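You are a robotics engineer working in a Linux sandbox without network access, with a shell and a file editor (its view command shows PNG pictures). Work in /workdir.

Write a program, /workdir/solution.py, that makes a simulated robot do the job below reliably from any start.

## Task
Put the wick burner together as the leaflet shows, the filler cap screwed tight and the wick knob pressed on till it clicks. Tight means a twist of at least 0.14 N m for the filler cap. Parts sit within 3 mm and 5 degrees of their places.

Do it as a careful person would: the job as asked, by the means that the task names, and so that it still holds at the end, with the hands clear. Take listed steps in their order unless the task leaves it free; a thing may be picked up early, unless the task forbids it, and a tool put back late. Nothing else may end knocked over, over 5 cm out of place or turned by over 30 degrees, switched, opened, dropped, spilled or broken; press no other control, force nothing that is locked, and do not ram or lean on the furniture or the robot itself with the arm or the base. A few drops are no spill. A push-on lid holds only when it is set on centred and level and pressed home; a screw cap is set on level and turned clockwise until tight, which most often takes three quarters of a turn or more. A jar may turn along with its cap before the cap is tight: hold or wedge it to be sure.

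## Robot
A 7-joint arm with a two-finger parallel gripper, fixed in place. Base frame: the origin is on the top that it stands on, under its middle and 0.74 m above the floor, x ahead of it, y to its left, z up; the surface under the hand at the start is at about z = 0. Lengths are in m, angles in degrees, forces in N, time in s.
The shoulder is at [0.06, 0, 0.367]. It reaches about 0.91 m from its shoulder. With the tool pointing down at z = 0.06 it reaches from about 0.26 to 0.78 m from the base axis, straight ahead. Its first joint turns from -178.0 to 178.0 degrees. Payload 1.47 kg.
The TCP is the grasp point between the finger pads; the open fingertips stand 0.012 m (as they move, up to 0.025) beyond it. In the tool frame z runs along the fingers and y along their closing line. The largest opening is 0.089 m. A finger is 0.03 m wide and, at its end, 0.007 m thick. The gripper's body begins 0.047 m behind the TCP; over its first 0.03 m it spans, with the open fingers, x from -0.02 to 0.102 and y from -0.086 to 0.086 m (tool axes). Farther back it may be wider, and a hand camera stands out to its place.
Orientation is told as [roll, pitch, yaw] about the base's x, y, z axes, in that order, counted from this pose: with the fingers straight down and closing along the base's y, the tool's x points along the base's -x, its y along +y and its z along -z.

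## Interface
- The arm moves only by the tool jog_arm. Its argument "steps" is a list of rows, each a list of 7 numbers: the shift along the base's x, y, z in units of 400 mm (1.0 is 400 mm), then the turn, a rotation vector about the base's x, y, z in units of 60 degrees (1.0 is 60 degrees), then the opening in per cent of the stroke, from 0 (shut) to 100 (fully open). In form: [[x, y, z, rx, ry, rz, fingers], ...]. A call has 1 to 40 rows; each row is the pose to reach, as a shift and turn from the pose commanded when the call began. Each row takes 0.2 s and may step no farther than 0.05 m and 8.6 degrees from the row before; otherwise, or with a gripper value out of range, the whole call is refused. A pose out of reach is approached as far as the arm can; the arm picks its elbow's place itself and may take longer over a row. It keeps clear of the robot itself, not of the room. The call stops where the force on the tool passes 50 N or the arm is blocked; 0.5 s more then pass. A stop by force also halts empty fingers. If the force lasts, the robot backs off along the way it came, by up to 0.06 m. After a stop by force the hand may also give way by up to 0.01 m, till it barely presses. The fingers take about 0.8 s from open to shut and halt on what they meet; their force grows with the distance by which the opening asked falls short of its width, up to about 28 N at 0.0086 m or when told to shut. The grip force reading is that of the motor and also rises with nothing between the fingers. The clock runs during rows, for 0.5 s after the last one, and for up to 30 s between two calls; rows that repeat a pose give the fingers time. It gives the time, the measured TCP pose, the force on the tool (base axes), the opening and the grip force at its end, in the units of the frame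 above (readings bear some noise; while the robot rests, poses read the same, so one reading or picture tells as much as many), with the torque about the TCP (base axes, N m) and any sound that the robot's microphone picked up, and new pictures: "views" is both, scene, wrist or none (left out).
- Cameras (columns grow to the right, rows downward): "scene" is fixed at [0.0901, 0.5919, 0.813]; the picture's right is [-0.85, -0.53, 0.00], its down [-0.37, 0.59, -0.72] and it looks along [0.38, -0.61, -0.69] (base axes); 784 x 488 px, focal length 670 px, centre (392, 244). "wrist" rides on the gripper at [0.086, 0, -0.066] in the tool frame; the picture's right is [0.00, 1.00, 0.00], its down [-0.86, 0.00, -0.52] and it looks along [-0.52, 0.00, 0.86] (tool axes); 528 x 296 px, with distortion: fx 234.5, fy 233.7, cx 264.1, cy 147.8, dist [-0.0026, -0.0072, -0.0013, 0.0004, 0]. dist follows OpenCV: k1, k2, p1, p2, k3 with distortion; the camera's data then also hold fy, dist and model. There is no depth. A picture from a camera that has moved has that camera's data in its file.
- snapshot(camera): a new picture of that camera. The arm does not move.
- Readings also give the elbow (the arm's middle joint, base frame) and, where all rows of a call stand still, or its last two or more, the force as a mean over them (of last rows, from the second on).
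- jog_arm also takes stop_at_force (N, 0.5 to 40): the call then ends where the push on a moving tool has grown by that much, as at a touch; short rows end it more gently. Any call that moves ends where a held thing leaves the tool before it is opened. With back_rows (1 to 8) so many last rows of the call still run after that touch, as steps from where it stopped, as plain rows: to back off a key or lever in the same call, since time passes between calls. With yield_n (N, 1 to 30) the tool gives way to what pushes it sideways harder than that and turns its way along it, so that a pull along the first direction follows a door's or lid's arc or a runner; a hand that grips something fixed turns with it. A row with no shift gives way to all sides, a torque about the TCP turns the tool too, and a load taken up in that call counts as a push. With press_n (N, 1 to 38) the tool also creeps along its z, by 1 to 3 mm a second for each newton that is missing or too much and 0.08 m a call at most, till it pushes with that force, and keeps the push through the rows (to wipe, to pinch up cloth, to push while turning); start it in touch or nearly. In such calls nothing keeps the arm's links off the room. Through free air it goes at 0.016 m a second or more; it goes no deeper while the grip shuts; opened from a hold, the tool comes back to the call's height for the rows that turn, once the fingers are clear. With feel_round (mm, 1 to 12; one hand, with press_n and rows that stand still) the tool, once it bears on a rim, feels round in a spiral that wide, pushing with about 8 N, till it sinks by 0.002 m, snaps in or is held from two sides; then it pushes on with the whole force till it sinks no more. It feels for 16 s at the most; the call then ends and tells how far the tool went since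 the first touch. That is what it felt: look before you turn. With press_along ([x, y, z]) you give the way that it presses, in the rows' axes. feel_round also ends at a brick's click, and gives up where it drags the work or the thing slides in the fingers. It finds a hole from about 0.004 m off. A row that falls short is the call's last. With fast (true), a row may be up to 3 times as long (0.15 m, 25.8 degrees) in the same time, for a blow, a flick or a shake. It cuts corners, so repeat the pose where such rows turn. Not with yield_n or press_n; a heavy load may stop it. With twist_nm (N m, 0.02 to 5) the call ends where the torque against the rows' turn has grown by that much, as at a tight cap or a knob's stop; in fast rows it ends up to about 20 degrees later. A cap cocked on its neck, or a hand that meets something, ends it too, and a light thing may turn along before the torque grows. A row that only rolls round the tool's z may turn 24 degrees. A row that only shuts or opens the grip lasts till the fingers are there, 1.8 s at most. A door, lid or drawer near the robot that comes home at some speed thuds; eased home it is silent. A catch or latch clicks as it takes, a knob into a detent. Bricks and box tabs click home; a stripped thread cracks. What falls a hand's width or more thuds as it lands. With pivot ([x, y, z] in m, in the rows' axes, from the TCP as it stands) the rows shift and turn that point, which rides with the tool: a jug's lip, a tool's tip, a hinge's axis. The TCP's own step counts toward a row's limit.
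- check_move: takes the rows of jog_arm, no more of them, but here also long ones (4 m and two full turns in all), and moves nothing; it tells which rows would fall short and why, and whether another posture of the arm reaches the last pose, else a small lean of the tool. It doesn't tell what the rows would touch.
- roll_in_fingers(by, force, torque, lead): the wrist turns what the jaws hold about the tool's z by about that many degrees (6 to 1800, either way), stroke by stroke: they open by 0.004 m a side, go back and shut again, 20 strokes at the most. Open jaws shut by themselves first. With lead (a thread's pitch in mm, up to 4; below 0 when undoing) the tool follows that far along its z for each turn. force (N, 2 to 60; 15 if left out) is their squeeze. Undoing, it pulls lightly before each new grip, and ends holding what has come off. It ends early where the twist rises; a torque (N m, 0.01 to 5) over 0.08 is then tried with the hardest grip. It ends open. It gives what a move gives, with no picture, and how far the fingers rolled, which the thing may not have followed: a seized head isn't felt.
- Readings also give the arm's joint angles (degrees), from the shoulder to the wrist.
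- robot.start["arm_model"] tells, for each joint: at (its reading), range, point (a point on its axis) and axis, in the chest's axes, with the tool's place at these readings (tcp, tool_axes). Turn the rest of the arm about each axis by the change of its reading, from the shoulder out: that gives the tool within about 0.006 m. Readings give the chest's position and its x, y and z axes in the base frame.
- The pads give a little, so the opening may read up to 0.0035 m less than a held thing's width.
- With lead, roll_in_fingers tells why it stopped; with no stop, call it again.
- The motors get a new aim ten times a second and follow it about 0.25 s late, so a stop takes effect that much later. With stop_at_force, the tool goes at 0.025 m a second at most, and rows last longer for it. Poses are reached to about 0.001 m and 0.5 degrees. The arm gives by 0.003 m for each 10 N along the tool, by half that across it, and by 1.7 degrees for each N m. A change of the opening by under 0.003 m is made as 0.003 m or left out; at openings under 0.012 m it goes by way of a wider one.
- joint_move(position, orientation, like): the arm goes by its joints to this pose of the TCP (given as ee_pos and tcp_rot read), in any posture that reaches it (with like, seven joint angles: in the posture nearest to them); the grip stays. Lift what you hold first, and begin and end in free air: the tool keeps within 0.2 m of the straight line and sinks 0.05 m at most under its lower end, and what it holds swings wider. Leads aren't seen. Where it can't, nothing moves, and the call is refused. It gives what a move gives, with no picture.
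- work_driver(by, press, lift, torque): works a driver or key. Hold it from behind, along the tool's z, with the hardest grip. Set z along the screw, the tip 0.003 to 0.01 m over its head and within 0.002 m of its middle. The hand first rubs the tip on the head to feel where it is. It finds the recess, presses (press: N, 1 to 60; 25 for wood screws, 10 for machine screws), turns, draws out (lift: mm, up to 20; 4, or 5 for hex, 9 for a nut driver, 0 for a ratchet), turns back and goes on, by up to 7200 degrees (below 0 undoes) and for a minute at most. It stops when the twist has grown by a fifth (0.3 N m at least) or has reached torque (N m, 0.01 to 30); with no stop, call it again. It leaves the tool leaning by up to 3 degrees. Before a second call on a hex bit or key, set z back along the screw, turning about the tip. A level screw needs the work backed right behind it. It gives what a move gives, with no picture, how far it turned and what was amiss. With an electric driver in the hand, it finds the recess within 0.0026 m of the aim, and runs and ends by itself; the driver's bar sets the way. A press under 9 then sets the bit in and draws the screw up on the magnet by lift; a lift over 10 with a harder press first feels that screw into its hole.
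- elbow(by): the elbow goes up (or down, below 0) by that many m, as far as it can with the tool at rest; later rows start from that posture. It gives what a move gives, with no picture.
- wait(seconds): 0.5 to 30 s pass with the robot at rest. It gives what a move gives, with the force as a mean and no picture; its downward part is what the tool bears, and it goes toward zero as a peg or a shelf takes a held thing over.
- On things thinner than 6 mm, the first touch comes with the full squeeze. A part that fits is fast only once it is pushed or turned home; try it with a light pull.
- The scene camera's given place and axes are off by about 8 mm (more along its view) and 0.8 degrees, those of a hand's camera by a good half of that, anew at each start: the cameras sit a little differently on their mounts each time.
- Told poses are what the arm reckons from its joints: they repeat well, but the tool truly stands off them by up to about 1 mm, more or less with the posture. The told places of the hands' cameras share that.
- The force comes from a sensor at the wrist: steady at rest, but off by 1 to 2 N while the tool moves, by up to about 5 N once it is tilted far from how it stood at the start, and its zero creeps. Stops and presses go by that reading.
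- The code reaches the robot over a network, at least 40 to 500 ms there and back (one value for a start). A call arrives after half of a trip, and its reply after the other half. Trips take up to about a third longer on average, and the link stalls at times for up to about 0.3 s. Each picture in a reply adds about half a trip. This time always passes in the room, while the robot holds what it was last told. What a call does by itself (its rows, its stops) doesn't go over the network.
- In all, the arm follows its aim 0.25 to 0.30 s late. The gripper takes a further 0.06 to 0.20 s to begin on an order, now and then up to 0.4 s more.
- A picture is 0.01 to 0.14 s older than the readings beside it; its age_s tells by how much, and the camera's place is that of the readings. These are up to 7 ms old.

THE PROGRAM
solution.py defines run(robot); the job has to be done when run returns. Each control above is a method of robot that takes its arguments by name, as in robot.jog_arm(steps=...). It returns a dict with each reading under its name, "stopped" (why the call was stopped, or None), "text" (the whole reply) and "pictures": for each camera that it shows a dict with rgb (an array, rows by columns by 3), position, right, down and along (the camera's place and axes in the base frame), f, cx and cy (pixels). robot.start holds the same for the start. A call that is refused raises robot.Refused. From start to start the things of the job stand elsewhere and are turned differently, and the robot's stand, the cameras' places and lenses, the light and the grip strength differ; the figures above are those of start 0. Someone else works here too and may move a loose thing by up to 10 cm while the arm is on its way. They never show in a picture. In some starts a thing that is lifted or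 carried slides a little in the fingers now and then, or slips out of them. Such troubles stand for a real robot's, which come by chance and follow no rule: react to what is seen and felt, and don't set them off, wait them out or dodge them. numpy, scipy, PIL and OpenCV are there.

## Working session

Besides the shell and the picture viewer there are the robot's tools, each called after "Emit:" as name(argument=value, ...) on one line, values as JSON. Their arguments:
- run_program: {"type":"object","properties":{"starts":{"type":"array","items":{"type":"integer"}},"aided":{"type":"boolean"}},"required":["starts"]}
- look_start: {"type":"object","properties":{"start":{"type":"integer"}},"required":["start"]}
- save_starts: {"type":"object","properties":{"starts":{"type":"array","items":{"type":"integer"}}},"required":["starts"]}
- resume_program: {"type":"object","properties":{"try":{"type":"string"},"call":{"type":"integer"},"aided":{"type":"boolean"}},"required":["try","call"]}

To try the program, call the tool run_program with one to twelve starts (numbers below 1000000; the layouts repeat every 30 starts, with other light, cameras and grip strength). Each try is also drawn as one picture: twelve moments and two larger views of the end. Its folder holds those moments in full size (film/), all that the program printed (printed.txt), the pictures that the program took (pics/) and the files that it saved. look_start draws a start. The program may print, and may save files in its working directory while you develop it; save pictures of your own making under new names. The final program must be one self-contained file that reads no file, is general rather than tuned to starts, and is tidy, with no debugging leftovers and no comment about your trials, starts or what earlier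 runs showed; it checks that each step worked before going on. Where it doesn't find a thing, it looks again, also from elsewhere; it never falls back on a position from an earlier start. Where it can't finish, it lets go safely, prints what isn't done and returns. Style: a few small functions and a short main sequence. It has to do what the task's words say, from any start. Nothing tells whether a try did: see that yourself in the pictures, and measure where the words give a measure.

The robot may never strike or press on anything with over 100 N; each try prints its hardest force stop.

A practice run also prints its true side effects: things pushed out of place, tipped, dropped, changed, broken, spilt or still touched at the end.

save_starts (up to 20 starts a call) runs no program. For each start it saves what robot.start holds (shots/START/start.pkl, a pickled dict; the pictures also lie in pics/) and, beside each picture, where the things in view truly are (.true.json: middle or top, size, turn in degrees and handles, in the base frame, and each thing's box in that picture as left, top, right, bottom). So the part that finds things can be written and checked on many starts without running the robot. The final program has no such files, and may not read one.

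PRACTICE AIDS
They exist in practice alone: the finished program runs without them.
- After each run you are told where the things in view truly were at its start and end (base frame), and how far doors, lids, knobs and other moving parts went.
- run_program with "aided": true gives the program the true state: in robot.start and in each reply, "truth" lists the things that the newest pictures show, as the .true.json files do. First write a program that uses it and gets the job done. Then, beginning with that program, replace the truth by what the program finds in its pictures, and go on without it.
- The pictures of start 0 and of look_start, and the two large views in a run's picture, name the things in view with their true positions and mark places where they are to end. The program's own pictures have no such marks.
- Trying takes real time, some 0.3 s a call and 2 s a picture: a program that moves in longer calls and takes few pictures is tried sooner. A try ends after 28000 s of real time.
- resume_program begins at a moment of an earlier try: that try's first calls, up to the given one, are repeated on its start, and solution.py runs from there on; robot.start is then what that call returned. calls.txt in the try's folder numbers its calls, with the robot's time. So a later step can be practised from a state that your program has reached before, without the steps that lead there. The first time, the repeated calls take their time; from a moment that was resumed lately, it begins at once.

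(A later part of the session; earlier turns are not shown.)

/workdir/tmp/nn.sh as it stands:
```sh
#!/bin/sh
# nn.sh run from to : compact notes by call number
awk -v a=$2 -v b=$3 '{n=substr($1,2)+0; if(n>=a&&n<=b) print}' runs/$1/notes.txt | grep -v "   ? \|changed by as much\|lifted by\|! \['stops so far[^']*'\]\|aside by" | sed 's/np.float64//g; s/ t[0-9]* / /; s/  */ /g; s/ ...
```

```bash
cd /workdir && cat dev/p0_head.py dev/p3_arm.py; cat dev/e19.py; cat build.sh final.sh
```

```text
"""Assembles the wick burner in the leaflet's order: wicks, filler cap, knob, sleeves, spreader, shield, pan support.

Lengths are in m and angles in degrees. A pose is [x, y, z, rotation vector] in the base frame, with the
origin at the middle of a part's foot. The hand is aimed by its heading (the way its camera sticks out) and
its lean about the closing line (above 0 the camera rises).
"""
from collections import namedtuple
from contextlib import suppress
from copy import copy
from operator import itemgetter

import cv2
import numpy as np
from scipy.linalg import null_space
from scipy.optimize import least_squares
from scipy.spatial.transform import Rotation

UP = np.array([0.0, 0.0, 1.0])
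first = itemgetter(0)


class Trouble(Exception):
    """A step did not work."""


class Blocked(Trouble):
    """There is no way for the hand."""


class Unseen(Trouble):
    """A thing shows in none of the pictures."""


class Lost(Trouble):
    """A part has left the fingers or its seat."""

    def __init__(self, name, place):
        super().__init__(f"the {name} has slipped away")
        self.name, self.place = name, place


def turn(vector):
    return Rotation.from_rotvec(vector, degrees=True).as_matrix()


def angles(matrix):
    return Rotation.from_matrix(matrix).as_rotvec(degrees=True)


def polar(radius, angle, z=0.0):
    angle = np.radians(angle)
    return np.stack(np.broadcast_arrays(radius * np.cos(angle), radius * np.sin(angle), z), -1)


def bearing(vector):
    return np.degrees(np.arctan2(vector[1], vector[0]))


def wrap(angle, period=360):
    return (angle + period / 2) % period - period / 2


def apart(a, b):
    """Level distance."""
    return np.linalg.norm(np.asarray(a)[..., :2] - np.asarray(b)[..., :2], axis=-1)


def upright(point, yaw=0.0):
    return np.array([*point[:3], 0.0, 0.0, yaw])


def placed(points, pose):
    return np.asarray(points) @ turn(pose[3:]).T + pose[:3]


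# ---------------------------------------------------------------- the arm

STROKE = 0.089
HIGH = 0.30
SHOULDER = np.array([0.06, 0.0, 0.367])
PLINTH = Solid(0.07, 0, 0.3, SHOULDER * [1, 1, 0])
LENS, GAZE = np.array([0.086, 0.0, -0.066]), np.array([-0.423, 0.0, 0.906])
# Boxes (low corner, high corner) in the tool frame round the camera, its bracket, the palm, its plug and the wrist.
BODY = [([0.066, -0.018, -0.092], [0.107, 0.018, -0.045]), ([0.030, -0.010, -0.135], [0.080, 0.010, -0.070]),
        ([-0.030, -0.058, -0.170], [0.030, 0.058, -0.062]), ([-0.062, -0.020, -0.170], [0.042, 0.020, -0.080]),
        ([-0.055, -0.055, -0.330], [0.055, 0.055, -0.170])]


def attitude(heading, lean=0.0):
    """The tool's axes, as columns."""
    return turn(heading * UP) @ np.diag([1.0, -1.0, -1.0]) @ turn([0, lean, 0])


def heading_of(axes):
    return bearing(axes[:, 1]) + 90


def lean_of(axes):
    return np.degrees(np.arccos(min(1, -axes[2, 2])))


def way_up(axes):
    """The hand's way out for each unit of height: straight up, and backwards too if it leans far."""
    return UP - axes[:, 2] * [1, 1, 0] * (lean_of(axes) > 20)


def outward_of(tcp, axes):
    """The bearing of the wrist from the shoulder."""
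    return bearing(tcp - 0.27 * axes[:, 2] - SHOULDER)


def twist_of(tcp, axes):
    """About how far the last joint is from its mid range."""
    return wrap(heading_of(axes) - outward_of(tcp, axes))


def posture(tcp, axes):
    """The bends of the shoulder, the elbow and the wrist at a hand pose, elbow on top, and points along the forearm."""
    side = polar(1, outward_of(tcp, axes) + 90)
    offset = np.cross(axes[:, 2], side)
    wrist = tcp - 0.247 * axes[:, 2] - 0.076 * offset / np.linalg.norm(offset) - SHOULDER
    span = np.linalg.norm(wrist)
    cosines = [wrist[2] / span, (span ** 2 - 0.0347) / (0.5954 * span), (span ** 2 - 0.212) / 0.2091]
    slope, rise, bend = np.degrees(np.arccos(np.clip(cosines, -1, 1)))
    shoulder, elbow = slope - rise - 10.2, bend + 23
    along = turn((shoulder + elbow) * side) @ UP
    forearm = [wrist - back * along + out * side
               for back in np.arange(0, 0.35, 0.02) for out in ((-0.055, 0, 0.035) if back < 0.11 else (0,))]
    return (shoulder, elbow, np.degrees(np.arccos(along @ axes[:, 2]))), SHOULDER + forearm


def summit(tcp, axes, height):
    """The pose at a height above a hand pose. Away from the robot, it is upright and drawn in as the reach asks."""
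    top = tcp + max(height - tcp[2], 0) * way_up(axes)
    if apart(top, SHOULDER) > 0.35:
        axes = attitude(heading_of(axes))
    while apart(top, SHOULDER) > 0.35 and posture(top, axes)[0][1] < 45:
        top -= polar(0.01, outward_of(top, axes))
    return top, axes


def fingertip(gap):
    """How far the fingers reach beyond the TCP."""
    return np.sqrt(0.055 ** 2 - (gap / 2 - 0.009) ** 2) - 0.030


def finger_boxes(gap):
    """Boxes round both fingers and their links."""
    tip, y = fingertip(gap), gap / 2
    one = [([-0.015, y, tip - 0.018], [0.015, y + 0.007, tip]),
           ([-0.016, y, tip - 0.038], [0.016, y + 0.013, tip - 0.018]),
           ([-0.017, y, tip - 0.052], [0.017, y + 0.028, tip - 0.038]),
           ([-0.020, y, -0.085], [0.020, max(y + 0.042, 0.06), tip - 0.052])]
    return [np.array(box) * [1, way, 1] for box in one for way in (1, -1)]


def box_points(box, pitch):
    """Points on a box's faces."""
    ticks = [np.linspace(a, b, 2 + int(abs(b - a) / pitch)) for a, b in zip(*box)]
    points = np.stack(np.meshgrid(*ticks), -1).reshape(-1, 3)
    return points[(points[:, None] == box).any((1, 2))]


def facing(point, heading, lean, distance):
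    """The hand pose from which the camera has a point in clear view above the fingers."""
    axes = attitude(heading, lean)
    return point - axes @ (LENS + distance * GAZE), axes


def in_hand(tcp, axes, pose):
    """A pose in the tool frame."""
    return np.r_[(pose[:3] - tcp) @ axes, angles(axes.T @ turn(pose[3:]))]


def hand_for(hold, pose):
    """The hand pose that puts what it holds at a pose."""
    axes = turn(pose[3:]) @ turn(hold[3:]).T
    return pose[:3] - axes @ hold[:3], axes


class Arm:
    """The robot with its latest readings. hold is the pose in the tool frame of the part that it holds."""

    def __init__(self, robot):
        self.robot, self.reply, self.opening = robot, robot.start, 0.0
        self.mount, self.part, self.hold, self.tried = np.zeros(6), None, None, []

    @property
    def tcp(self):
        return np.array(self.reply["ee_pos"])

    @property
    def axes(self):
        return Rotation.from_euler("xyz", self.reply["tcp_rot"], degrees=True).as_matrix() @ np.diag([-1, 1, -1])

    @property
    def carried(self):
        """The pose of the held part."""
        return np.r_[self.tcp + self.axes @ self.hold[:3], angles(self.axes @ turn(self.hold[3:]))]

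    @property
    def high(self):
        """The height at which the hand and what it holds pass over everything."""
        return HIGH + (np.linalg.norm(self.hold[[0, 2]]) if self.part else 0)

    def path(self, stops, pace, sweep=8.0):
        """Poses through the stops, on arcs round the shoulder, spinning the way round that the last joint allows."""
        tcp, axes, joint, poses = self.tcp, self.axes, self.reply["joint angles"][6], []
        twist = wrap(twist_of(tcp, axes) + joint) - joint
        for end, end_axes in stops:
            swing = wrap(outward_of(end, end_axes) - outward_of(tcp, axes))
            spin = twist_of(end, end_axes) - twist
            spin = wrap(spin) if abs(wrap(spin)) < 20 else spin
            shift = turn(-swing * UP) @ (end - SHOULDER) - (tcp - SHOULDER)
            tilt = angles((turn((swing + spin) * UP) @ axes).T @ end_axes)
            length = np.linalg.norm(shift) + np.radians(abs(swing)) * apart([tcp, end], SHOULDER).max()
            count = int(max(length / pace, (max(abs(spin), abs(swing + spin)) + np.linalg.norm(tilt)) / sweep)) + 1
            poses += [(SHOULDER + turn(s * swing * UP) @ (tcp - SHOULDER + s * shift),
                       turn(s * (swing + spin) * UP) @ axes @ turn(s * tilt)) for s in np.arange(1, count + 1) / count]
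            tcp, axes, twist = end, end_axes, twist + spin
        return poses

    def rows(self, poses):
        """Rows through the poses. Their turn counts on past a half circle."""
        rows, turned = [], np.zeros(3)
        for tcp, axes in poses:
            short = angles(axes @ self.axes.T)
            past = short @ turned < 0 and np.linalg.norm(turned) > 90
            turned = short * (1 - 360 / np.linalg.norm(short)) if past else short
            rows.append([*((tcp - self.tcp) / 0.4).tolist(), *(turned / 60).tolist(), 100 * self.opening / STROKE])
        return rows

    def reaches(self, stops):
        text = self.robot.check_move(steps=self.rows(self.path(stops, 0.2, 45)))["text"]
        if "every row is in reach" not in text: note("   ?", text[18:110].replace("\n", " ")) #DBG
        return "every row is in reach" in text

    def jog(self, poses, **feel):
        """Tells whether the hand got through the poses. It may be stopped only by what it feels for."""
        self.reply = self.robot.jog_arm(steps=self.rows(poses), **feel)
        shut = self.part and self.reply["finger_gap"] < max(self.part.width / 2 - 0.002, 0.0012)
        if shut or self.part and "left the tool" in self.reply["text"]:
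            name, self.part = self.part.name, None
            raise Lost(name, self.carried)
        if self.reply["stopped"] and (not feel or "blocked" in self.reply["stopped"]):
            raise Trouble(self.reply["stopped"])
        return not self.reply["stopped"] and "out of reach" not in self.reply["text"]

    def follow(self, stops, pace=0.035, rest=0, **feel):
        poses = self.path(stops, pace)
        poses += poses[-1:] * rest
        count = 40 if pace < 0.01 else 18
        return all(self.jog(poses[k:k + count], **feel) for k in range(0, len(poses), count))

    def move(self, tcp, axes=None, **options):
        return self.follow([(tcp, self.axes if axes is None else axes)], **options)

    def touch(self, tcp, axes, pace=0.004, force=4):
        """Feels its way to a pose, trying again after each stop until it gets no farther."""
        before = np.inf
        while np.linalg.norm(self.tcp - before) > 0.001:
            before = self.tcp
            if self.move(tcp, axes, pace=pace, rest=1, stop_at_force=force):
                return True
        return False

    def route(self, tcp, axes):
        """Stops that lead to a pose over the top of everything."""
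        return [summit(self.tcp, self.axes, self.high), summit(tcp, axes, self.high), (tcp, axes)]

    def descent(self, tcp, axes):
        """The poses on the way down at the end of the route to a pose."""
        stops = self.route(tcp, axes)
        return self.path(stops, 0.015)[len(self.path(stops[:2], 0.015)):]

    def travel(self, tcp, axes):
        return self.follow(self.route(tcp, axes), rest=1)

    def home(self, outward):
        """Rises and takes up an easy posture, with the elbow on top."""
        tcp, axes = SHOULDER * [1, 1, 0] + polar(0.42, outward, self.high + 0.06), attitude(outward)
        if not self.travel(tcp, axes) or np.abs(self.reply["joint angles"][2::2]).max() > 15:
            orientation = Rotation.from_matrix(axes @ np.diag([-1, 1, -1])).as_euler("xyz", degrees=True)
            with suppress(self.robot.Refused):
                self.reply = self.robot.joint_move(position=tcp.tolist(), orientation=orientation.tolist(),
                                                   like=[float(outward), 0, 0, 115, 0, 65, 0])
            if np.abs(self.reply["joint angles"][2::2]).max() > 15: note("home failed", self.reply["joint angles"]) #DBG

    def set_opening(self, opening):
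        self.part, self.opening = None, opening
        self.jog([(self.tcp, self.axes)] * 3)

    def shot(self, whole=False):
        """A picture from the hand camera, with the fingers masked and, unless whole, what they hold."""
        picture = self.robot.snapshot(camera="wrist")["pictures"]["wrist"]
        fingers = [self.tcp + box_points(box, 1) @ self.axes.T for box in finger_boxes(self.reply["finger_gap"])]
        shot = Shot(picture, self.mount, fingers)
        return shot.without(self.part.shape.solids, self.carried) if self.part and not whole else shot

    def view(self, tcp, axes):
        self.travel(tcp, axes)
        return self.shot()


PLAN = {}
real_fetch = fetch


def fetch(arm, bench, name):
    real_fetch(arm, bench, name)
    if name in PLAN:
        at = bench.poses[PLAN[name]][:3] * [1, 1, 0]; top = bench.shapes[PLAN.pop(name)].solids[0].z1
        for lean in (0, 15, 25, 35, 45):
            for dh in (0, 30, -30):
                axes = attitude(bearing(at - SHOULDER) + dh, lean)
                tcp = at + (top + 0.04) * UP - axes @ arm.hold[:3]
                ok = room_for(hand_points(0.05), tcp, axes, bench.solids(name)) > 0.008 and arm.reaches(arm.route(tcp, axes))
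                if ok: break
            if ok: break
        if not ok:
            return note("NO DROP", name)
        arm.travel(tcp, axes)
        width, arm.part = arm.part.width, None
        arm.opening = width + 0.012
        arm.jog([(arm.tcp, axes)] * 4)
        note("FORCED DROP", name, arm.carried[:3])
        raise Lost(name, arm.carried)


def run(robot):
    rng = np.random.default_rng(int(robot.start["pictures"]["scene"]["rgb"].sum()))
    PLAN.update(zip(("wick 6", "filler cap", "wick knob"), rng.permutation(["wind shield", "pan support", "wide sleeve"]).tolist()))
    print(PLAN)
    robot = Spy(robot)
    arm, bench, left = Arm(robot), Bench(), list(PARTS)
    try:
        survey(arm, bench)
        while left:
            note("=====", left[0])
            fit(arm, bench, left[0])
            left.pop(0)
    except (Trouble, robot.Refused) as trouble:
        print(f"Not done: {', '.join(left)} ({trouble})")
    except Exception: dump(); raise
    withdraw(arm, bench)
    dump()
#!/bin/sh
cd /workdir; cat dev/p0_head.py dev/p1_shapes.py dev/p1b_parts.py dev/p2_vision.py dev/p3_arm.py dev/p4_job.py dev/p5_steps.py dev/devlog.py dev/${1:-main}.py > solution.py; python -m pyflakes solution.py 2>/dev/null; python -c "exec(open('/workdir/solution.py').read())"
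#!/bin/sh
# the finished program: no debugging lines
cd /workdir; cat dev/p0_head.py dev/p1_shapes.py dev/p1b_parts.py dev/p2_vision.py dev/p3_arm.py dev/p4_job.py dev/p5_steps.py dev/main.py | grep -v '#DBG' > solution.py
python -m pyflakes solution.py 2>/dev/null; python -c "exec(open('/workdir/solution.py').read())"; wc solution.py; grep -n 'note(\|report(\|check_hold\|LOG\|\.tag' solution.py; awk 'length>120' solution.py
```

```bash
cd /workdir && cat dev/p1b_parts.py; cat tmp/endchk.py; ls runs | tail -20
```

```text
def sleeve(r, bore, height):
    return Shape([Solid(r, 0, height, bore=bore)],
                 [rim(r, height, STEEL), rim(bore, height, DARK - STEEL), flanks(r, 0.01, height - 0.005, DARK),
                  rim(r, 0, DARK, 1)], 0.003)


def knob(tone):
    return Shape([Solid(0.0128, 0, 0.021)], [contour(KNOB, tone)], rough=True)


def spreader(tone, z=0.0052):
    return Shape([Solid(0.0271, z, z + 0.0036), Solid(0.0105, 0.01, 0.024)],
                 [rim(0.0271, z + 0.0036, tone, -1), rim(0.0271, z, tone, 1)])


def support(tone, z=0.0):
    top = z + 0.0112
    blades = [edge for way in range(0, 360, 60) for edge in blade(way, 0.041 if way % 120 else 0.054, 0.0147 - z, tone)]
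    return Shape([Solid(0.0762, z, top, bore=0.0698), *(Solid(0.0086, z, top, at) for at in POSTS)],
                 [rim(0.0762, top, tone, -1), rim(0.0762, z, tone, 1), rim(0.0698, top, -tone, 1),
                  rim(0.0698, z, -tone, -1), *blades, *(rim(0.0086, top + 0.0008, tone, -1, at) for at in POSTS)],
                 0.005, 120, 120)


KNOB = [(0.006, 0), (0.0116, 0.0037), (0.0127, 0.0178), (0.0098, 0.021)]
TUBES, POSTS = polar(0.033, np.arange(30, 360, 60)), polar(0.082, np.arange(60, 360, 120))
NECK, SPINDLE, THREAD = polar(0.086, 120), polar(0.086, 0), 0.006
DRUM = Shape([Solid(0.1046, 0, 0.0492)],
             [rim(0.1056, 0.0492, GREEN, -1), rim(0.1056, 0, GREEN, 1), flanks(0.1056, 0.005, 0.045, GREEN),
              rim(0.0564, 0.06, RED)], 0.012)
TANK = Shape(
    [*DRUM.solids, Solid(0.056, 0, 0.0655, bore=0.0464), Solid(0.0182, 0, 0.068),
     Solid(0.0097, 0, 0.0643, NECK), Solid(0.003, 0, 0.07, SPINDLE),
     *(Solid(0.008, 0, 0.08, at) for at in TUBES), *(Solid(0.005, 0, 0.172, at) for at in POSTS)],
    [rim(0.1056, 0.0492, GREEN, -1), rim(0.0564, 0.0655, RED, -1), rim(0.0464, 0.0655, DARK, -1),
     rim(0.0182, 0.068, LIGHT), rim(0.0097, 0.0643, BRASS, -1, NECK), rim(0.0091, 0.0562, BRASS, 0, SPINDLE),
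     *(rim(r, 0.08, tone, 0, at) for at in TUBES for r, tone in ((0.008, LIGHT), (0.005, DARK))),
     *(flanks(0.0049, 0.06, 0.155, DARK, at) for at in POSTS)], 0.005, 360, 360)

HOLES = np.array([(x, y, 0.004) for y in (-0.018, 0.018) for x in (-0.036, 0, 0.036)])
HOLDER = Shape([Solid(0.027, 0, 0.021, at * [1, 1, 0]) for at in HOLES],
               block(0.112, 0.076, 0.022, RED), 0.008, 180, 15)

SLOPE = np.array([0.0295, 0, 0.1325, 0, 63.2, 0])
DRAWINGS = [(-0.069, -0.157, 0.023), (0.023, -0.155, 0.025), (0.02, -0.053, 0.025), (0.015, 0.146, 0.027),
            (0.106, -0.154, 0.024), (0.1, -0.026, 0.034), (0.099, 0.126, 0.035)]
SHEET = Shape([], [moved(edge, SLOPE) for edge in block(0.297, 0.42, 0, STEEL)
                   + [rim(r, 0, DARK, 0, np.array([x, y, 0])) for x, y, r in DRAWINGS]], 0.02, 360, 15)
LEAFLET = Shape([Solid(0.04, 0, z, np.array([0.064 - z / 2, y, 0]))
                 for y in np.linspace(-0.18, 0.18, 10) for z in np.linspace(0.004, 0.26, 7)], [])

WICK = Shape([Solid(0.0068, 0.018, 0.0316), Solid(0.0039, 0.03, 0.042)],
             [rim(0.0068, 0.0316, BRASS, -1), flanks(0.0068, 0.02, 0.0306, BRASS), rim(0.0068, 0.018, BRASS, 1),
              rim(0.0039, 0.0415, LIGHT, -1), flanks(0.0039, 0.034, 0.041, LIGHT)], 0.002)
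CAP = Shape([Solid(0.0146, 0, 0.017)],
            [rim(0.0146, 0.017, BRASS, -1), rim(0.0146, 0.001, BRASS, 1), flanks(0.0146, 0.002, 0.015, BRASS)])
SHIELD = Shape([Solid(0.0619, 0, 0.098, bore=0.0586)],
               [rim(0.0619, 0.098, RED, -1), flanks(0.0613, 0.005, 0.093, RED), rim(0.0619, 0, RED, 1)], 0.008)

# A part is gripped with the fingertips at height tip, across its middle or at its wall, which has that radius, in
# any of the ways and up to play off centre; a leaning hand reaches ahead of the middle. It may turn out narrower than
# width by give. On the way down to its seat, its foot may come to rest on a ledge. A fallen part may be tipped to any
# of its ends by any of the tilts, over an edge that is brink from its middle; with no room for that, it is taken awry.
Part = namedtuple("Part", "name shape tip width wall seat ledge ways play ahead give brink ends tilts hole awry",
                  defaults=(range(0, 360, 10), 0, 0.012, 0.004, 0, (), (), None, None))
PARTS = {part.name: part for part in [
    *(Part(f"wick {k + 1}", WICK, 0.020, 0.014, 0, at + 0.06 * UP, 0.08) for k, at in enumerate(TUBES)),
    Part("filler cap", CAP, 0.003, 0.030, 0, NECK + 0.059 * UP, 0.08, play=0.007),
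    Part("wick knob", knob(IRON), 0.004, 0.026, 0, SPINDLE + 0.059 * UP, 0.07, play=0.007),
    Part("narrow sleeve", sleeve(0.0241, 0.0208, 0.072), 0.052, 0.048, 0, 0.058 * UP, 0.08),
    Part("wide sleeve", sleeve(0.0446, 0.0413, 0.0776), 0.061, 0.006, 0.0416, 0.058 * UP, 0.08),
    Part("flame spreader", spreader(IRON), 0.015, 0.021, 0, 0.123 * UP, 0.13),
    Part("wind shield", SHIELD, 0.081, 0.005, 0.0593, 0.052 * UP, 0.0655),
    Part("pan support", support(2 * IRON), 0.004, 0.026, 0.0627, 0.16 * UP, 0.172, (0, 120, 240))]}
WICKS = list(PARTS)[:6]
# Two parts stand out from the tank by other tones than from the table.
FITTED = {"wick knob": knob(RED + IRON), "flame spreader": spreader(LIGHT)}


def tippable(part, brink, height, ends=(1, -1), **changes):
    """A fallen part whose weight is at that height. It is tipped onto its next face, or at least past its balance."""
    least = np.degrees(np.arctan2(brink, height)) + 18
    return part._replace(brink=brink, ends=ends, tilts=np.arange(90, min(least, 89), -8), **changes)


def overturned(name, shape, brink, **grip):
    """A flat part on its head. It is tipped past the vertical."""
    awry = PARTS[name]._replace(shape=shape, brink=brink, **grip)
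    return [awry._replace(ends=(1, -1), tilts=(118, 110), awry=awry)]


def fallen(name, edges, ends, ahead, bore=0.0, tilt=90):
    """A round part on its side with its top towards y and, if it has a hole of that bore in its foot, on its head."""
    part = PARTS[name]
    r, height = part.shape.solids[0].r, part.shape.solids[-1].z1
    on_side = np.r_[r * UP - turn([-tilt, 0, 0]) @ UP * height / 2, -tilt, 0, 0]
    on_head, length = np.array([0, 0, height, 180, 0, 0]), np.hypot(2 * r, height)
    holes = [Shape([], [moved(mouth(bore), pose)]) if bore else None for pose in (on_side, on_head)]
    shape = Shape([Solid(length / 2, 0, 2 * r)], [moved(edge, on_side) for edge in edges],
                  0.004, 360 // len(ends), 20, True)
    lying = tippable(part, height / 2, r, ends, shape=shape, ways=(0, 180), hole=holes[0])
    width, ways = (length, range(0, 360, 30)) if length < 0.05 else (height, (90, 270))
    awry = lying._replace(tip=max(r / 4, 2 * r - 0.025), width=width, wall=0, ways=ways, play=0.007, ahead=0,
                          give=width - 0.01, ends=())
    lying = lying._replace(tip=r - 0.022 if part.wall else r / 4, play=0 if part.wall else 0.007, ahead=ahead,
                           awry=awry if width < 0.08 else None)
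    return [lying] + [tippable(part, r, height / 2, hole=holes[1])] * bool(bore)


STICK = [barrel(0.0045, 0, 0.018, BRASS), barrel(0.0068, 0.018, 0.0316, BRASS), barrel(0.0039, 0.0316, 0.042, STEEL)]
FALLEN = {name: fallen(name, *look) for name, *look in [
    *((wick, STICK, (1,), 0.009) for wick in WICKS),
    ("filler cap", [barrel(0.0146, 0, 0.017, BRASS)], (1,), 0, 0.0105),
    ("wick knob", [contour(KNOB, IRON)], (1,), 0, 0.0035, 78),
    ("narrow sleeve", [barrel(0.0241, 0, 0.072, MESH)], (1, -1), -0.03),
    ("wide sleeve", [barrel(0.0446, 0, 0.0776, MESH)], (1, -1), -0.062),
    ("wind shield", [barrel(0.0619, 0, 0.098, RED)], (1, -1), -0.08)]}
FALLEN["flame spreader"] = overturned("flame spreader", spreader(IRON, 0.0152), 0.04, tip=0.003, width=0.054, ahead=0)
FALLEN["pan support"] = overturned("pan support", support(2 * IRON, 0.0141), 0.08)
# usage: endchk.py RUN start:x,y,yaw ...  -> for each try, a view of the six wicks and the last clear view of the cap
import cv2,numpy as np,glob,sys,json
def cam(f):
    d=json.load(open(f.replace('.png','.json'))); return d,np.array(d['position']),np.array([d[k] for k in('right','down','along')]).T
def proj(d,e,A,p):
    s=(p-e)@A; return np.array([d['f']*s[0]/s[2]+d['cx'],d.get('fy',d['f'])*s[1]/s[2]+d['cy']]),s[2]
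def crop(f,px,h):
    im=cv2.imread(f); im=np.uint8(255*(im/255)**.75); im=cv2.getRectSubPix(im,(2*h,2*h),tuple(map(float,px))); return cv2.resize(im,(260,260),interpolation=cv2.INTER_CUBIC)
tiles=[]
for a in sys.argv[2:]:
    s,v=a.split(':'); x,y,yaw=map(float,v.split(','))
    fs=sorted(glob.glob(f'runs/{sys.argv[1]}_start{s}/pics/*_wrist.png'),key=lambda f:int(f.split('/')[-1].split('_')[0]))
    c=np.array([x,y,0]); u=np.array([np.cos(np.radians(yaw+30)),np.sin(np.radians(yaw+30)),0]); cap=c+0.086*u+[0,0,.065]
    C=[(f,*cam(f)) for f in fs]
    ok=[(f,proj(d,e,A,cap)) for f,d,e,A in C if (e-cap)@u>-0.02 and np.linalg.norm(e-cap)<0.42]
    ok=[(f,p,z) for f,(p,z) in ok if z>0 and 30<p[0]<500 and 20<p[1]<165]
    f,p,z=ok[-1]; t1=crop(f,p,int(234*0.045/z)); cv2.putText(t1,f"{s} cap {f.split('/')[-1][:-10]}/{fs[-1].split('/')[-1][:-10]}",(3,16),0,.55,(0,255,255),1)
    top=c+[0,0,.085]
    ok=[(f,proj(d,e,A,top)) for f,d,e,A in C if np.linalg.norm((e-top)[:2])<0.25 and np.linalg.norm(e-top)<0.42]
    ok=[(f,p,z) for f,(p,z) in ok if z>0 and 60<p[0]<470 and 40<p[1]<150]
    def brass(f,p,z):
        im=crop(f,p,int(234*0.06/z)).astype(float); m=(im[...,2]>1.5*im[...,0]+10)&(im[...,1]>1.25*im[...,0])&(im[...,2]>im[...,1])&(im[...,1]>0.72*im[...,2]); yy,xx=np.mgrid[:260,:260]
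        r=np.hypot(xx-130,yy-130); an=np.arctan2(yy-130,xx-130); return sum((m&(r<105)&(r>40)&(np.floor((an+np.pi)/(np.pi/6))==k)).sum()**.3 for k in range(12))
    f,p,z=max(ok,key=lambda o:brass(*o)); t0=crop(f,p,int(234*0.06/z)); cv2.putText(t0,f"{s} wicks {f.split('/')[-1][:-10]}",(3,16),0,.55,(0,255,255),1)
    tiles+=[t0] if 'W' in __import__('os').environ else [t0,t1]
while len(tiles)%6: tiles.append(tiles[0]*0)
cv2.imwrite('tmp/a.png',np.vstack([np.hstack(tiles[k:k+6]) for k in range(0,len(tiles),6)]))
046_start194
046_start195
046_start196
046_start197
046_start198
046_start199
046_start200
046_start201
046_start202
046_start203
047_start192
047_start196
047_start201
048_start196
049_start192
050_start192
051_start13
051_start196
051_start22
051_start8
```

```bash
cd /workdir && cat tmp/nq.sh; grep -n "FORCED\|TROUBLE\|Not done\|=====" runs/051_start8/printed.txt | tail -40
```

```text
#!/bin/sh
# compact notes without the routine looks
sh /workdir/tmp/nn.sh $1 ${2:-0} ${3:-9999} 170 | grep -v "by grip\|sighted\|tank above\|chose.*lean -19\|chose.*lean 0 room 20\|chose.*lean -\?15 room 20\|hardest press of base[^']*'\]" | sed 's/flame spreader/SPR/g; s/pan support/SUP/g; s/ yaw .*//; s/ 0\. \]/]/g; s/the commanded pose.*//' | cut -c1-${4:-130}
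18:Not done: wick knob, narrow sleeve, wide sleeve, flame spreader, wind shield, pan support (the wick knob could not be fitted)
```

```bash
cd /workdir && cat dev/p2_vision.py; cat dev/devlog.py
```

```text
# ---------------------------------------------------------------- seeing

def sample(image, pixels, mode):
    if not pixels.size:
        return np.zeros(pixels.shape[:2] + image.shape[2:])
    return cv2.remap(image, pixels.astype(np.float32), None, mode, borderMode=cv2.BORDER_REPLICATE)


class Shot:
    """A picture with its camera. mount is the camera's true offset: shift and turn in its own axes."""

    def __init__(self, picture, mount=np.zeros(6), masked=()):
        self.data, self.mount = picture, mount
        rgb = cv2.GaussianBlur(picture["rgb"].astype(np.float32), (0, 0), 0.6)
        grey = np.log(rgb.mean(-1) + 8)
        self.layers = np.dstack([rgb, 600 * cv2.blur(np.abs(grey - cv2.medianBlur(grey, 5)), (3, 3))])
        self.free = np.zeros(grey.shape, np.uint8)
        self.free[3:-3, 3:-3] = 1
        for corners in masked:
            self.mask(corners)

    def mask(self, corners):
        hull = cv2.convexHull(np.int32(self.project(corners).round()))
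        cv2.fillConvexPoly(self.free, hull, 0)
        cv2.polylines(self.free, [hull], True, 0, 5)

    def without(self, solids, pose=np.zeros(6)):
        """A copy in which what the solids cover is masked."""
        shot, around = copy(self), np.arange(0, 360, 15)
        shot.free = self.free.copy()
        for s in solids:
            for sector in around[:, None] + [0, 15] if s.bore else [around]:
                corners = np.vstack([polar(r, sector, z) for r in (s.bore, s.r) for z in (s.z0, s.z1)])
                shot.mask(placed(s.at + corners, pose))
        return shot

    def camera(self, mount=None):
        mount = self.mount if mount is None else mount
        axes = np.array([self.data[k] for k in ("right", "down", "along")]).T
        return self.data["position"] + axes @ mount[:3], axes @ turn(mount[3:])

    def project(self, points, mount=None):
        eye, axes = self.camera(mount)
        seen = (points - eye) @ axes
        x, y = np.moveaxis(np.clip(seen[..., :2] / np.maximum(seen[..., 2:], 1e-3), -1.6, 1.6), -1, 0)
        k1, k2, p1, p2, k3 = self.data.get("dist", np.zeros(5))
        r2 = x * x + y * y
        gain = 1 + r2 * (k1 + r2 * (k2 + r2 * k3))
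        column = self.data["f"] * (x * gain + 2 * p1 * x * y + p2 * (r2 + 2 * x * x))
        row = self.data.get("fy", self.data["f"]) * (y * gain + p1 * (r2 + 2 * y * y) + 2 * p2 * x * y)
        return np.stack([column + self.data["cx"], row + self.data["cy"]], -1)

    def colour(self, pixels):
        return sample(self.layers, pixels, cv2.INTER_LINEAR)

    def hue(self, pixels):
        colour = np.log(self.colour(pixels)[..., :3] + 8)
        return colour - colour.mean(-1, keepdims=True)

    def shows(self, pixels):
        return sample(self.free, pixels, cv2.INTER_NEAREST) > 0

    def covers(self, points):
        """Whether the points lie in the picture or near it."""
        return (np.abs(self.project(points) / self.free.shape[::-1] - 0.5) < 0.68).all(-1)

    def contrast(self, pixels, normals, tones, width):
        """How much more of its tone the inner side of each edge has, from -1 to 1."""
        step = np.log((self.colour(pixels - width * normals) + 8) / (self.colour(pixels + width * normals) + 8))
        return np.tanh((step * tones).sum(-1) / 0.15)


def hidden(points, eye, solids, margin=-3e-4):
    """Which points any of the solids, grown by the margin, hides from the eye."""
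    if not solids:
        return np.zeros(len(points), bool)
    r, z0, z1, at, bore = (np.array(values) for values in zip(*solids))
    start, ray = points[:, None] - at, (eye - points)[:, None]
    low, high = np.sort([(z - start[..., 2]) / ray[..., 2] for z in (z0 - margin, z1 + margin)], 0).clip(0, 1)
    nearest = (-(start * ray)[..., :2].sum(-1) / (ray[..., :2] ** 2).sum(-1)).clip(low, high)
    least, *ends = (apart(start, -along[..., None] * ray) for along in (nearest, low, high))
    return ((high > low) & (least < r + margin) & (np.maximum(*ends) > bore - margin)).any(1)


def outline(shape, pose, shot):
    """The edges that a shot shows of a shape: points in the shape's frame, outward normals in the picture, tones."""
    eye = (shot.camera()[0] - pose[:3]) @ turn(pose[3:])
    points, along, outward, tones = (np.concatenate(part) for part in zip(*(edge(eye) for edge in shape.edges)))
    pixels, ahead, beside = (shot.project(placed(points + 1e-4 * d, pose)) for d in (0, along, outward))
    normals = (ahead - pixels)[:, ::-1] * [1, -1]
    normals *= np.sign(((beside - pixels) * normals).sum(1, keepdims=True))
    normals /= np.linalg.norm(normals, axis=1, keepdims=True) + 1e-12
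    clear = ~hidden(points + 0.001 * (eye - points) / np.linalg.norm(eye), eye, [] if shape.rough else shape.solids)
    return points[clear], normals[clear], tones[clear]


def match(shape, pose, shots, shifts=np.zeros((1, 3)), slack=0.0):
    """How well the shape's edges show, up to 1, at each shift from the pose, if they may be off by slack."""
    total, weight = np.zeros((2, len(shifts)))
    for shot in shots:
        if shot.covers(pose[:3] + shifts).any():
            points, normals, tones = outline(shape, pose, shot)
            pixels = shot.project(placed(points, pose) + shifts[:, None])
            shown = shot.shows(pixels) / max(len(points), 1)
            width = 1.2 + slack * shot.data["f"] / np.linalg.norm(shot.camera()[0] - pose[:3])
            total += (shot.contrast(pixels, normals, tones, width) * shown).sum(1)
            weight += shown.sum(1)
    return total / (weight + 0.2 * len(shots))


def search(shape, shots, middle, span, step, yaws, merit=lambda places: 1):
    """Upright poses within span of middle at which the shape shows well, the best first. merit weighs places."""
    def grid(count, pitch):
        ticks = (np.arange(count) - (count - 1) / 2) * pitch
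        return np.array([(x, y, 0) for x in ticks for y in ticks])

    tiles = int(np.ceil(span / min(15 * step, 0.1)))
    count = int(np.ceil(2 * span / step / tiles))
    shifts, found = grid(count, step), []
    for tile in middle[:3] + grid(tiles, count * step):
        weights = merit(tile + shifts)
        for yaw in yaws if np.max(weights) > 0.3 else ():
            scores = weights * match(shape, upright(tile, yaw), shots, shifts, 0.4 * step)
            found.append((scores.max(), upright(tile + shifts[scores.argmax()], yaw)))
    return [pose for _, pose in sorted(found, key=first, reverse=True)]


def trace(shape, pose, shot, reach):
    """Pairs points of the shape's outline with the nearest fitting edge pixels within reach."""
    points, normals, tones = outline(shape, pose, shot)
    offsets = np.arange(-reach, reach + 0.1, 0.25)
    across = normals[:, None]
    pixels = shot.project(placed(points, pose))[:, None] + offsets[:, None] * across
    slope = np.linalg.norm((shot.colour(pixels - 0.6 * across) - shot.colour(pixels + 0.6 * across))[..., :3], axis=-1)
    peak = (slope[:, 1:-1] >= slope[:, :-2]) & (slope[:, 1:-1] > slope[:, 2:])
    fitting = shot.contrast(pixels, across, tones[:, None], 1.0) > 0.25
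    merit = (slope * fitting * shot.shows(pixels) / (1 + (offsets / reach) ** 2))[:, 1:-1] * peak
    each, best = np.arange(len(points)), merit.argmax(1) + 1
    before, top, after = (slope[each, best + k] for k in (-1, 0, 1))
    nudge = 0.125 * (after - before) / np.maximum(2 * top - before - after, 1e-6)
    good = merit.max(1) > 3
    return points[good], normals[good], (pixels[each, best] + nudge[:, None] * normals)[good]


def refine(shape, pose, shots, freedom, reaches=(4, 2.5, 1.5, 1.5)):
    """Fits the pose to the pictures. Each row of freedom is a way in which it may differ, at its likely size."""
    def changed(x):
        change = x @ freedom
        return np.r_[pose[:3] + change[:3], angles(turn(change[3:]) @ turn(pose[3:]))]

    def misfit(x):
        return np.concatenate([((shot.project(placed(points, changed(x))) - pixels) * normals).sum(1)
                               for shot, (points, normals, pixels) in zip(shots, pairs)] + [0.5 * x])

    x = np.zeros(len(freedom))
    for reach in reaches:
        pairs = [trace(shape, changed(x), shot, reach) for shot in shots]
        x = least_squares(misfit, x, loss="soft_l1", f_scale=0.2 * reach, xtol=1e-4).x
    return changed(x)


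LEVEL = np.diag([0.01, 0.01, 0, 0, 0, 5])[[0, 1, 5]]
LOOSE = np.diag([0.01, 0.01, 0.01, 2, 2, 5])


def spot(shape, shots, near, span, swing=0):
    """The match and the upright pose of a shape whose pose is nearly known."""
    steps = int(min(swing, shape.period / 2) / 4)
    yaws = near[5] + 4 * np.arange(-steps, steps + 1)
    poses = [refine(shape, pose, shots, LEVEL[:2 + (shape.period > 1)])
             for pose in search(shape, shots, near, span, 0.002, yaws)[:2]]
    return max([(match(shape, pose, shots)[0], pose) for pose in poses], key=first)


def find(shape, shots, near, span, merit=lambda places: 1, swing=180):
    """The match and the upright pose of a shape within span of a place and within swing of its turn."""
    turns = wrap(np.arange(0, shape.period, shape.swing), shape.period)
    yaws = near[5] + turns[np.abs(turns) <= swing]
    found = [spot(shape, shots, pose, shape.pitch, min(swing, 0.6 * shape.swing))
             for pose in search(shape, shots, near, span, shape.pitch, yaws, merit)[:4]]
    return max([(score * np.max(merit(pose[None, :3])), pose) for score, pose in found], key=first, default=(0, near))


import pickle,time
LOG=[]; TXT=[]; SPY=[]; T0=time.process_time()
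def note(*a): TXT.append(('#%d t%.0f '%(SPY[0].n,SPY[0].last['time_s']) if SPY else '')+' '.join(str(x) for x in a))
def things(rep):
    D={}
    for t in rep.get('truth') or []: D.setdefault(t['name'],[]).append(t)
    return D
class Spy:
    def __init__(s,robot): s._r=robot; s.start=robot.start; s.Refused=robot.Refused; s.last=s.seen=robot.start; s.tag=''; s.n=0; s.verbose=False; SPY[:]=[s]; LOG[:]=[('start',robot.start)]; TXT[:]=[]; s.known=things(robot.start); s.calls=[]
    def __getattr__(s,name):
        f=getattr(s._r,name)
        def g(**kw):
            s.n+=1; rep=f(**kw)
            if name=='snapshot':
                s.seen=rep; s.known.update(things(rep))
                LOG.append((s.tag,dict(s.last,pictures=rep['pictures'],truth=rep.get('truth'),call=s.n)))
            elif name!='check_move':
                s.last=rep
                extra=[l for l in rep['text'].split('\n') if l.split(':')[0] not in ('time_s','ee_pos','tcp_rot','force','ft_torque','finger_gap','grip_force','joint angles','elbow','chest position','chest axes','mean force','stops so far',"joints allow a turn about the tool's z of")]
                line='#%d %s t=%.0f %s %s F %s T %s gap %s %s J %s %s %s'%(s.n,name[:4],rep['time_s'],rep['ee_pos'],rep['tcp_rot'],rep['force'],rep['ft_torque'],rep['finger_gap'],rep['grip_force'],rep['joint angles'],{k:v for k,v in kw.items() if k!='steps'} or '',extra or '')
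                s.calls.append(line)
                if extra: note('   !',extra)
            return rep
        return g
def dump():
    note('cpu %.0f'%(time.process_time()-T0))
    pickle.dump(LOG,open('log.pkl','wb')); open('notes.txt','w').write('\n'.join(TXT)+'\n'); open('moves.txt','w').write('\n'.join(SPY[0].calls)+'\n')

np.set_printoptions(suppress=True,linewidth=200,precision=4)
TRUE={'tank':'stove tank','narrow sleeve':'narrow burner sleeve','wide sleeve':'wide burner sleeve',**{f'wick {k}':'stove wick' for k in range(1,7)}}
def report(arm,name,pose,what,**more):
    ts=arm.robot.known.get(TRUE.get(name,name))
    LOG[-1][1].setdefault('est',[]).append((name,what,np.array(pose),more)) if isinstance(LOG[-1][1],dict) else 0
    if not ts: return note(name,what,pose)
    t=min(ts,key=lambda t:np.linalg.norm(np.array(t['centre'])-pose[:3]))
    note(name,what,pose[:3].round(3),'true-est',((np.r_[t['centre'][:2],t['foot_top_z'][0]]-pose[:3])*1e3).round(1),'tilt',t['tilt'],'yaw',t['yaw'],pose[3:].round(1),'' if TRUE.get(name,name) in things(arm.robot.seen) else '(old)')
def check_hold(arm, what):
    if not arm.robot.known: return
    arm.robot.tag = arm.part.name + " " + what
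    arm.shot(); report(arm, arm.part.name, arm.carried, what + " by grip", hold=arm.hold.copy())
```

```bash
cd /workdir && sh tmp/nq.sh 051_start8 | awk '/===== wick knob/{f=1} f' | head -70
```

```text
#896 ===== wick knob
#900 wick knob above 0.60 [ 0.151 -0.092]  [0.1 0.2] tilt 0
#910 chose #8 of 174 twist 7 lean -28 room 15.5  [-37. -4. -1. 164. -5. 48. -3.]
#911 wick knob look 0.53 drawback 0 width 26 [ 0.151 -0.093]  [0.3 1.] tilt 0
#914 gap 0.0255 [-0.9, -1.5, -0.9]
#920 chose #0 of 146 twist 5 lean -28 room 20.0  [ -6. 31. 23. 115. -15. 65. 6.]
#920 aside at [ 0.4104 0.0827 0. 0. 0. 140. ]
#924 foot above seat 0.2 [-0.7, -1.9, -0.5]
#931 wick knob above 0.61 [0.413 0.084]  [0.4 0.2] tilt 0
#933 chose #0 of 663 twist -33 lean 0 room 18.4  [-16. 10. 28. 151. -12. 21. 42.]
#934 wick knob look 0.54 drawback 0 width 26 [0.412 0.084]  [1.3 0.4] tilt 0
#937 gap 0.0255 [-0.2, -1.5, -0.6]
#950 FORCED DROP wick knob [ 0.8357 -0.2054 0.0511]
#950 TROUBLE wick knob the wick knob has slipped away
#951 wick knob trouble [0.412 0.084]  [ 410.3 -280.6 -2. ] tilt 78
#959 wick knob above 0.00 [ 0.836 -0.205]  [-13.7 8.4 -2. ] tilt 78
#964 wick knob above 0.00 [ 0.836 -0.205]  [-13.7 8.4 -2. ] tilt 78
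#976 wick knob scan 0.17 [ 0.101 -0.113]  [720.7 -84.1 -2. ] tilt 78
#982 wick knob above 0.36 [ 0.114 -0.062]  [ 708.5 -134.8 -2. ] tilt 78
#982 examined 1 [0.35, 0.35, 0.36, 0.32, 0.34, 0.34]
#982 wick knob examined lying [ 0.112 -0.061]  [ 710.1 -135.5 -2. ] tilt 78
#1021 TROUBLE wick knob it is out of reach
#1022 wick knob trouble [ 0.112 -0.061]  [ 710.1 -135.5 -2. ] tilt 78
#1027 wick knob above 0.33 [ 0.067 -0.125]  [755.1 -72.5 -2. ] tilt 78
#1030 wick knob above 0.37 [ 0.148 -0.071]  [ 673.9 -125.8 -2. ] tilt 78
#1041 wick knob scan 0.14 [ 0.099 -0.112]  [722.8 -84.8 -2. ] tilt 78
#1047 wick knob above 0.34 [ 0.187 -0.073]  [ 634.7 -124.2 -2. ] tilt 78
#1047 examined 1 [0.34, 0.34, 0.33, 0.31, 0.33, 0.33]
#1047 wick knob examined standing [ 0.188 -0.072]  [ 634.4 -124.8 -2. ] tilt 78
#1051 chose #1 of 199 twist 8 lean -22 room 18.2  [-45. -9. 23. 168. 1. 42. -8.]
#1052 wick knob look 0.01 drawback 0 width 26 [ 0.185 -0.071]  [ 637.4 -125.8 -2. ] tilt 78
#1052 TROUBLE wick knob it is not where it was
#1053 wick knob trouble [ 0.188 -0.072]  [ 634.4 -124.8 -2. ] tilt 78
#1060 wick knob above 0.28 [ 0.033 -0.165]  [788.8 -32.4 -2. ] tilt 78
#1063 wick knob above 0.39 [ 0.065 -0.194]  [757.5 -3.4 -2. ] tilt 78
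#1074 examined 4 [0.1, 0.1, 0.09, 0.09, 0.09, 0.09]
#1074 wick knob examined standing [ 0.06 -0.197]  [761.6 0. -2. ] tilt 78
#1086 wick knob scan 0.16 [ 0.098 -0.113]  [724. -83.7 -2. ] tilt 78
#1092 wick knob above 0.35 [ 0.113 -0.062]  [ 709.3 -135.3 -2. ] tilt 78
#1092 examined 1 [0.34, 0.34, 0.35, 0.33, 0.33, 0.33]
#1092 wick knob examined lying [ 0.113 -0.059]  [ 708.5 -137.8 -2. ] tilt 78
#1127 TROUBLE wick knob it is out of reach
#1128 wick knob trouble [ 0.113 -0.059]  [ 708.5 -137.8 -2. ] tilt 78
#1133 wick knob above 0.34 [ 0.064 -0.124]  [758.5 -73.5 -2. ] tilt 78
#1136 wick knob above 0.35 [ 0.148 -0.071]  [ 674.3 -126. -2. ] tilt 78
#1147 wick knob scan 0.15 [ 0.1 -0.112]  [721.5 -85.2 -2. ] tilt 78
#1153 wick knob above 0.15 [ 0.084 -0.079]  [ 738.3 -118.4 -2. ] tilt 78
#1166 wick knob scan 0.16 [ 0.083 -0.151]  [738.5 -46.1 -2. ] tilt 78
#1173 wick knob above 0.38 [ 0.156 -0.05]  [ 666.1 -147.4 -2. ] tilt 78
#1173 examined 1 [0.37, 0.37, 0.37, 0.34, 0.36, 0.36]
#1173 wick knob examined standing [ 0.156 -0.047]  [ 665.7 -149.8 -2. ] tilt 78
#1179 chose #3 of 106 twist -1 lean -28 room 18.1  [-14. -8. -14. 169. -3. 47. 3.]
#1180 wick knob look 0.01 drawback 0 width 26 [ 0.157 -0.054]  [ 664.7 -142.8 -2. ] tilt 78
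#1180 TROUBLE wick knob it is not where it was
#1181 wick knob trouble [ 0.156 -0.047]  [ 665.7 -149.8 -2. ] tilt 78
#1188 wick knob above 0.38 [ 0.073 -0.2]  [748.7 3. -2. ] tilt 78
#1199 examined 4 [0.09, 0.09, 0.09, 0.08, 0.08, 0.08]
#1199 wick knob examined standing [ 0.072 -0.202]  [750.4 5.1 -2. ] tilt 78
#1203 wick knob above 0.26 [ 0.147 -0.071]  [ 674.9 -125.7 -2. ] tilt 78
#1214 wick knob scan 0.16 [ 0.1 -0.112]  [721.7 -84.7 -2. ] tilt 78
#1220 wick knob above 0.34 [ 0.186 -0.074]  [ 635.8 -123.5 -2. ] tilt 78
#1220 examined 1 [0.34, 0.34, 0.34, 0.32, 0.33, 0.33]
#1220 wick knob examined standing [ 0.188 -0.072]  [ 633.9 -125.2 -2. ] tilt 78
#1231 chose #8 of 196 twist -161 lean 30 room 18.1  [-94. -39. 95. 160. 37. 58. 132.]
#1232 wick knob look 0.01 drawback 0 width 26 [ 0.191 -0.075]  [ 630.9 -122.2 -2. ] tilt 78
#1232 TROUBLE wick knob it is not where it was
#1233 wick knob trouble [ 0.188 -0.072]  [ 633.9 -125.2 -2. ] tilt 78
#1241 wick knob above 0.13 [ 0.116 -0.003]  [ 706.1 -193.9 -2. ] tilt 78
#1244 wick knob above 0.26 [ 0.03 -0.167]  [792.5 -30.5 -2. ] tilt 78
#1255 wick knob scan 0.14 [ 0.101 -0.111]  [721.4 -85.7 -2. ] tilt 78
```

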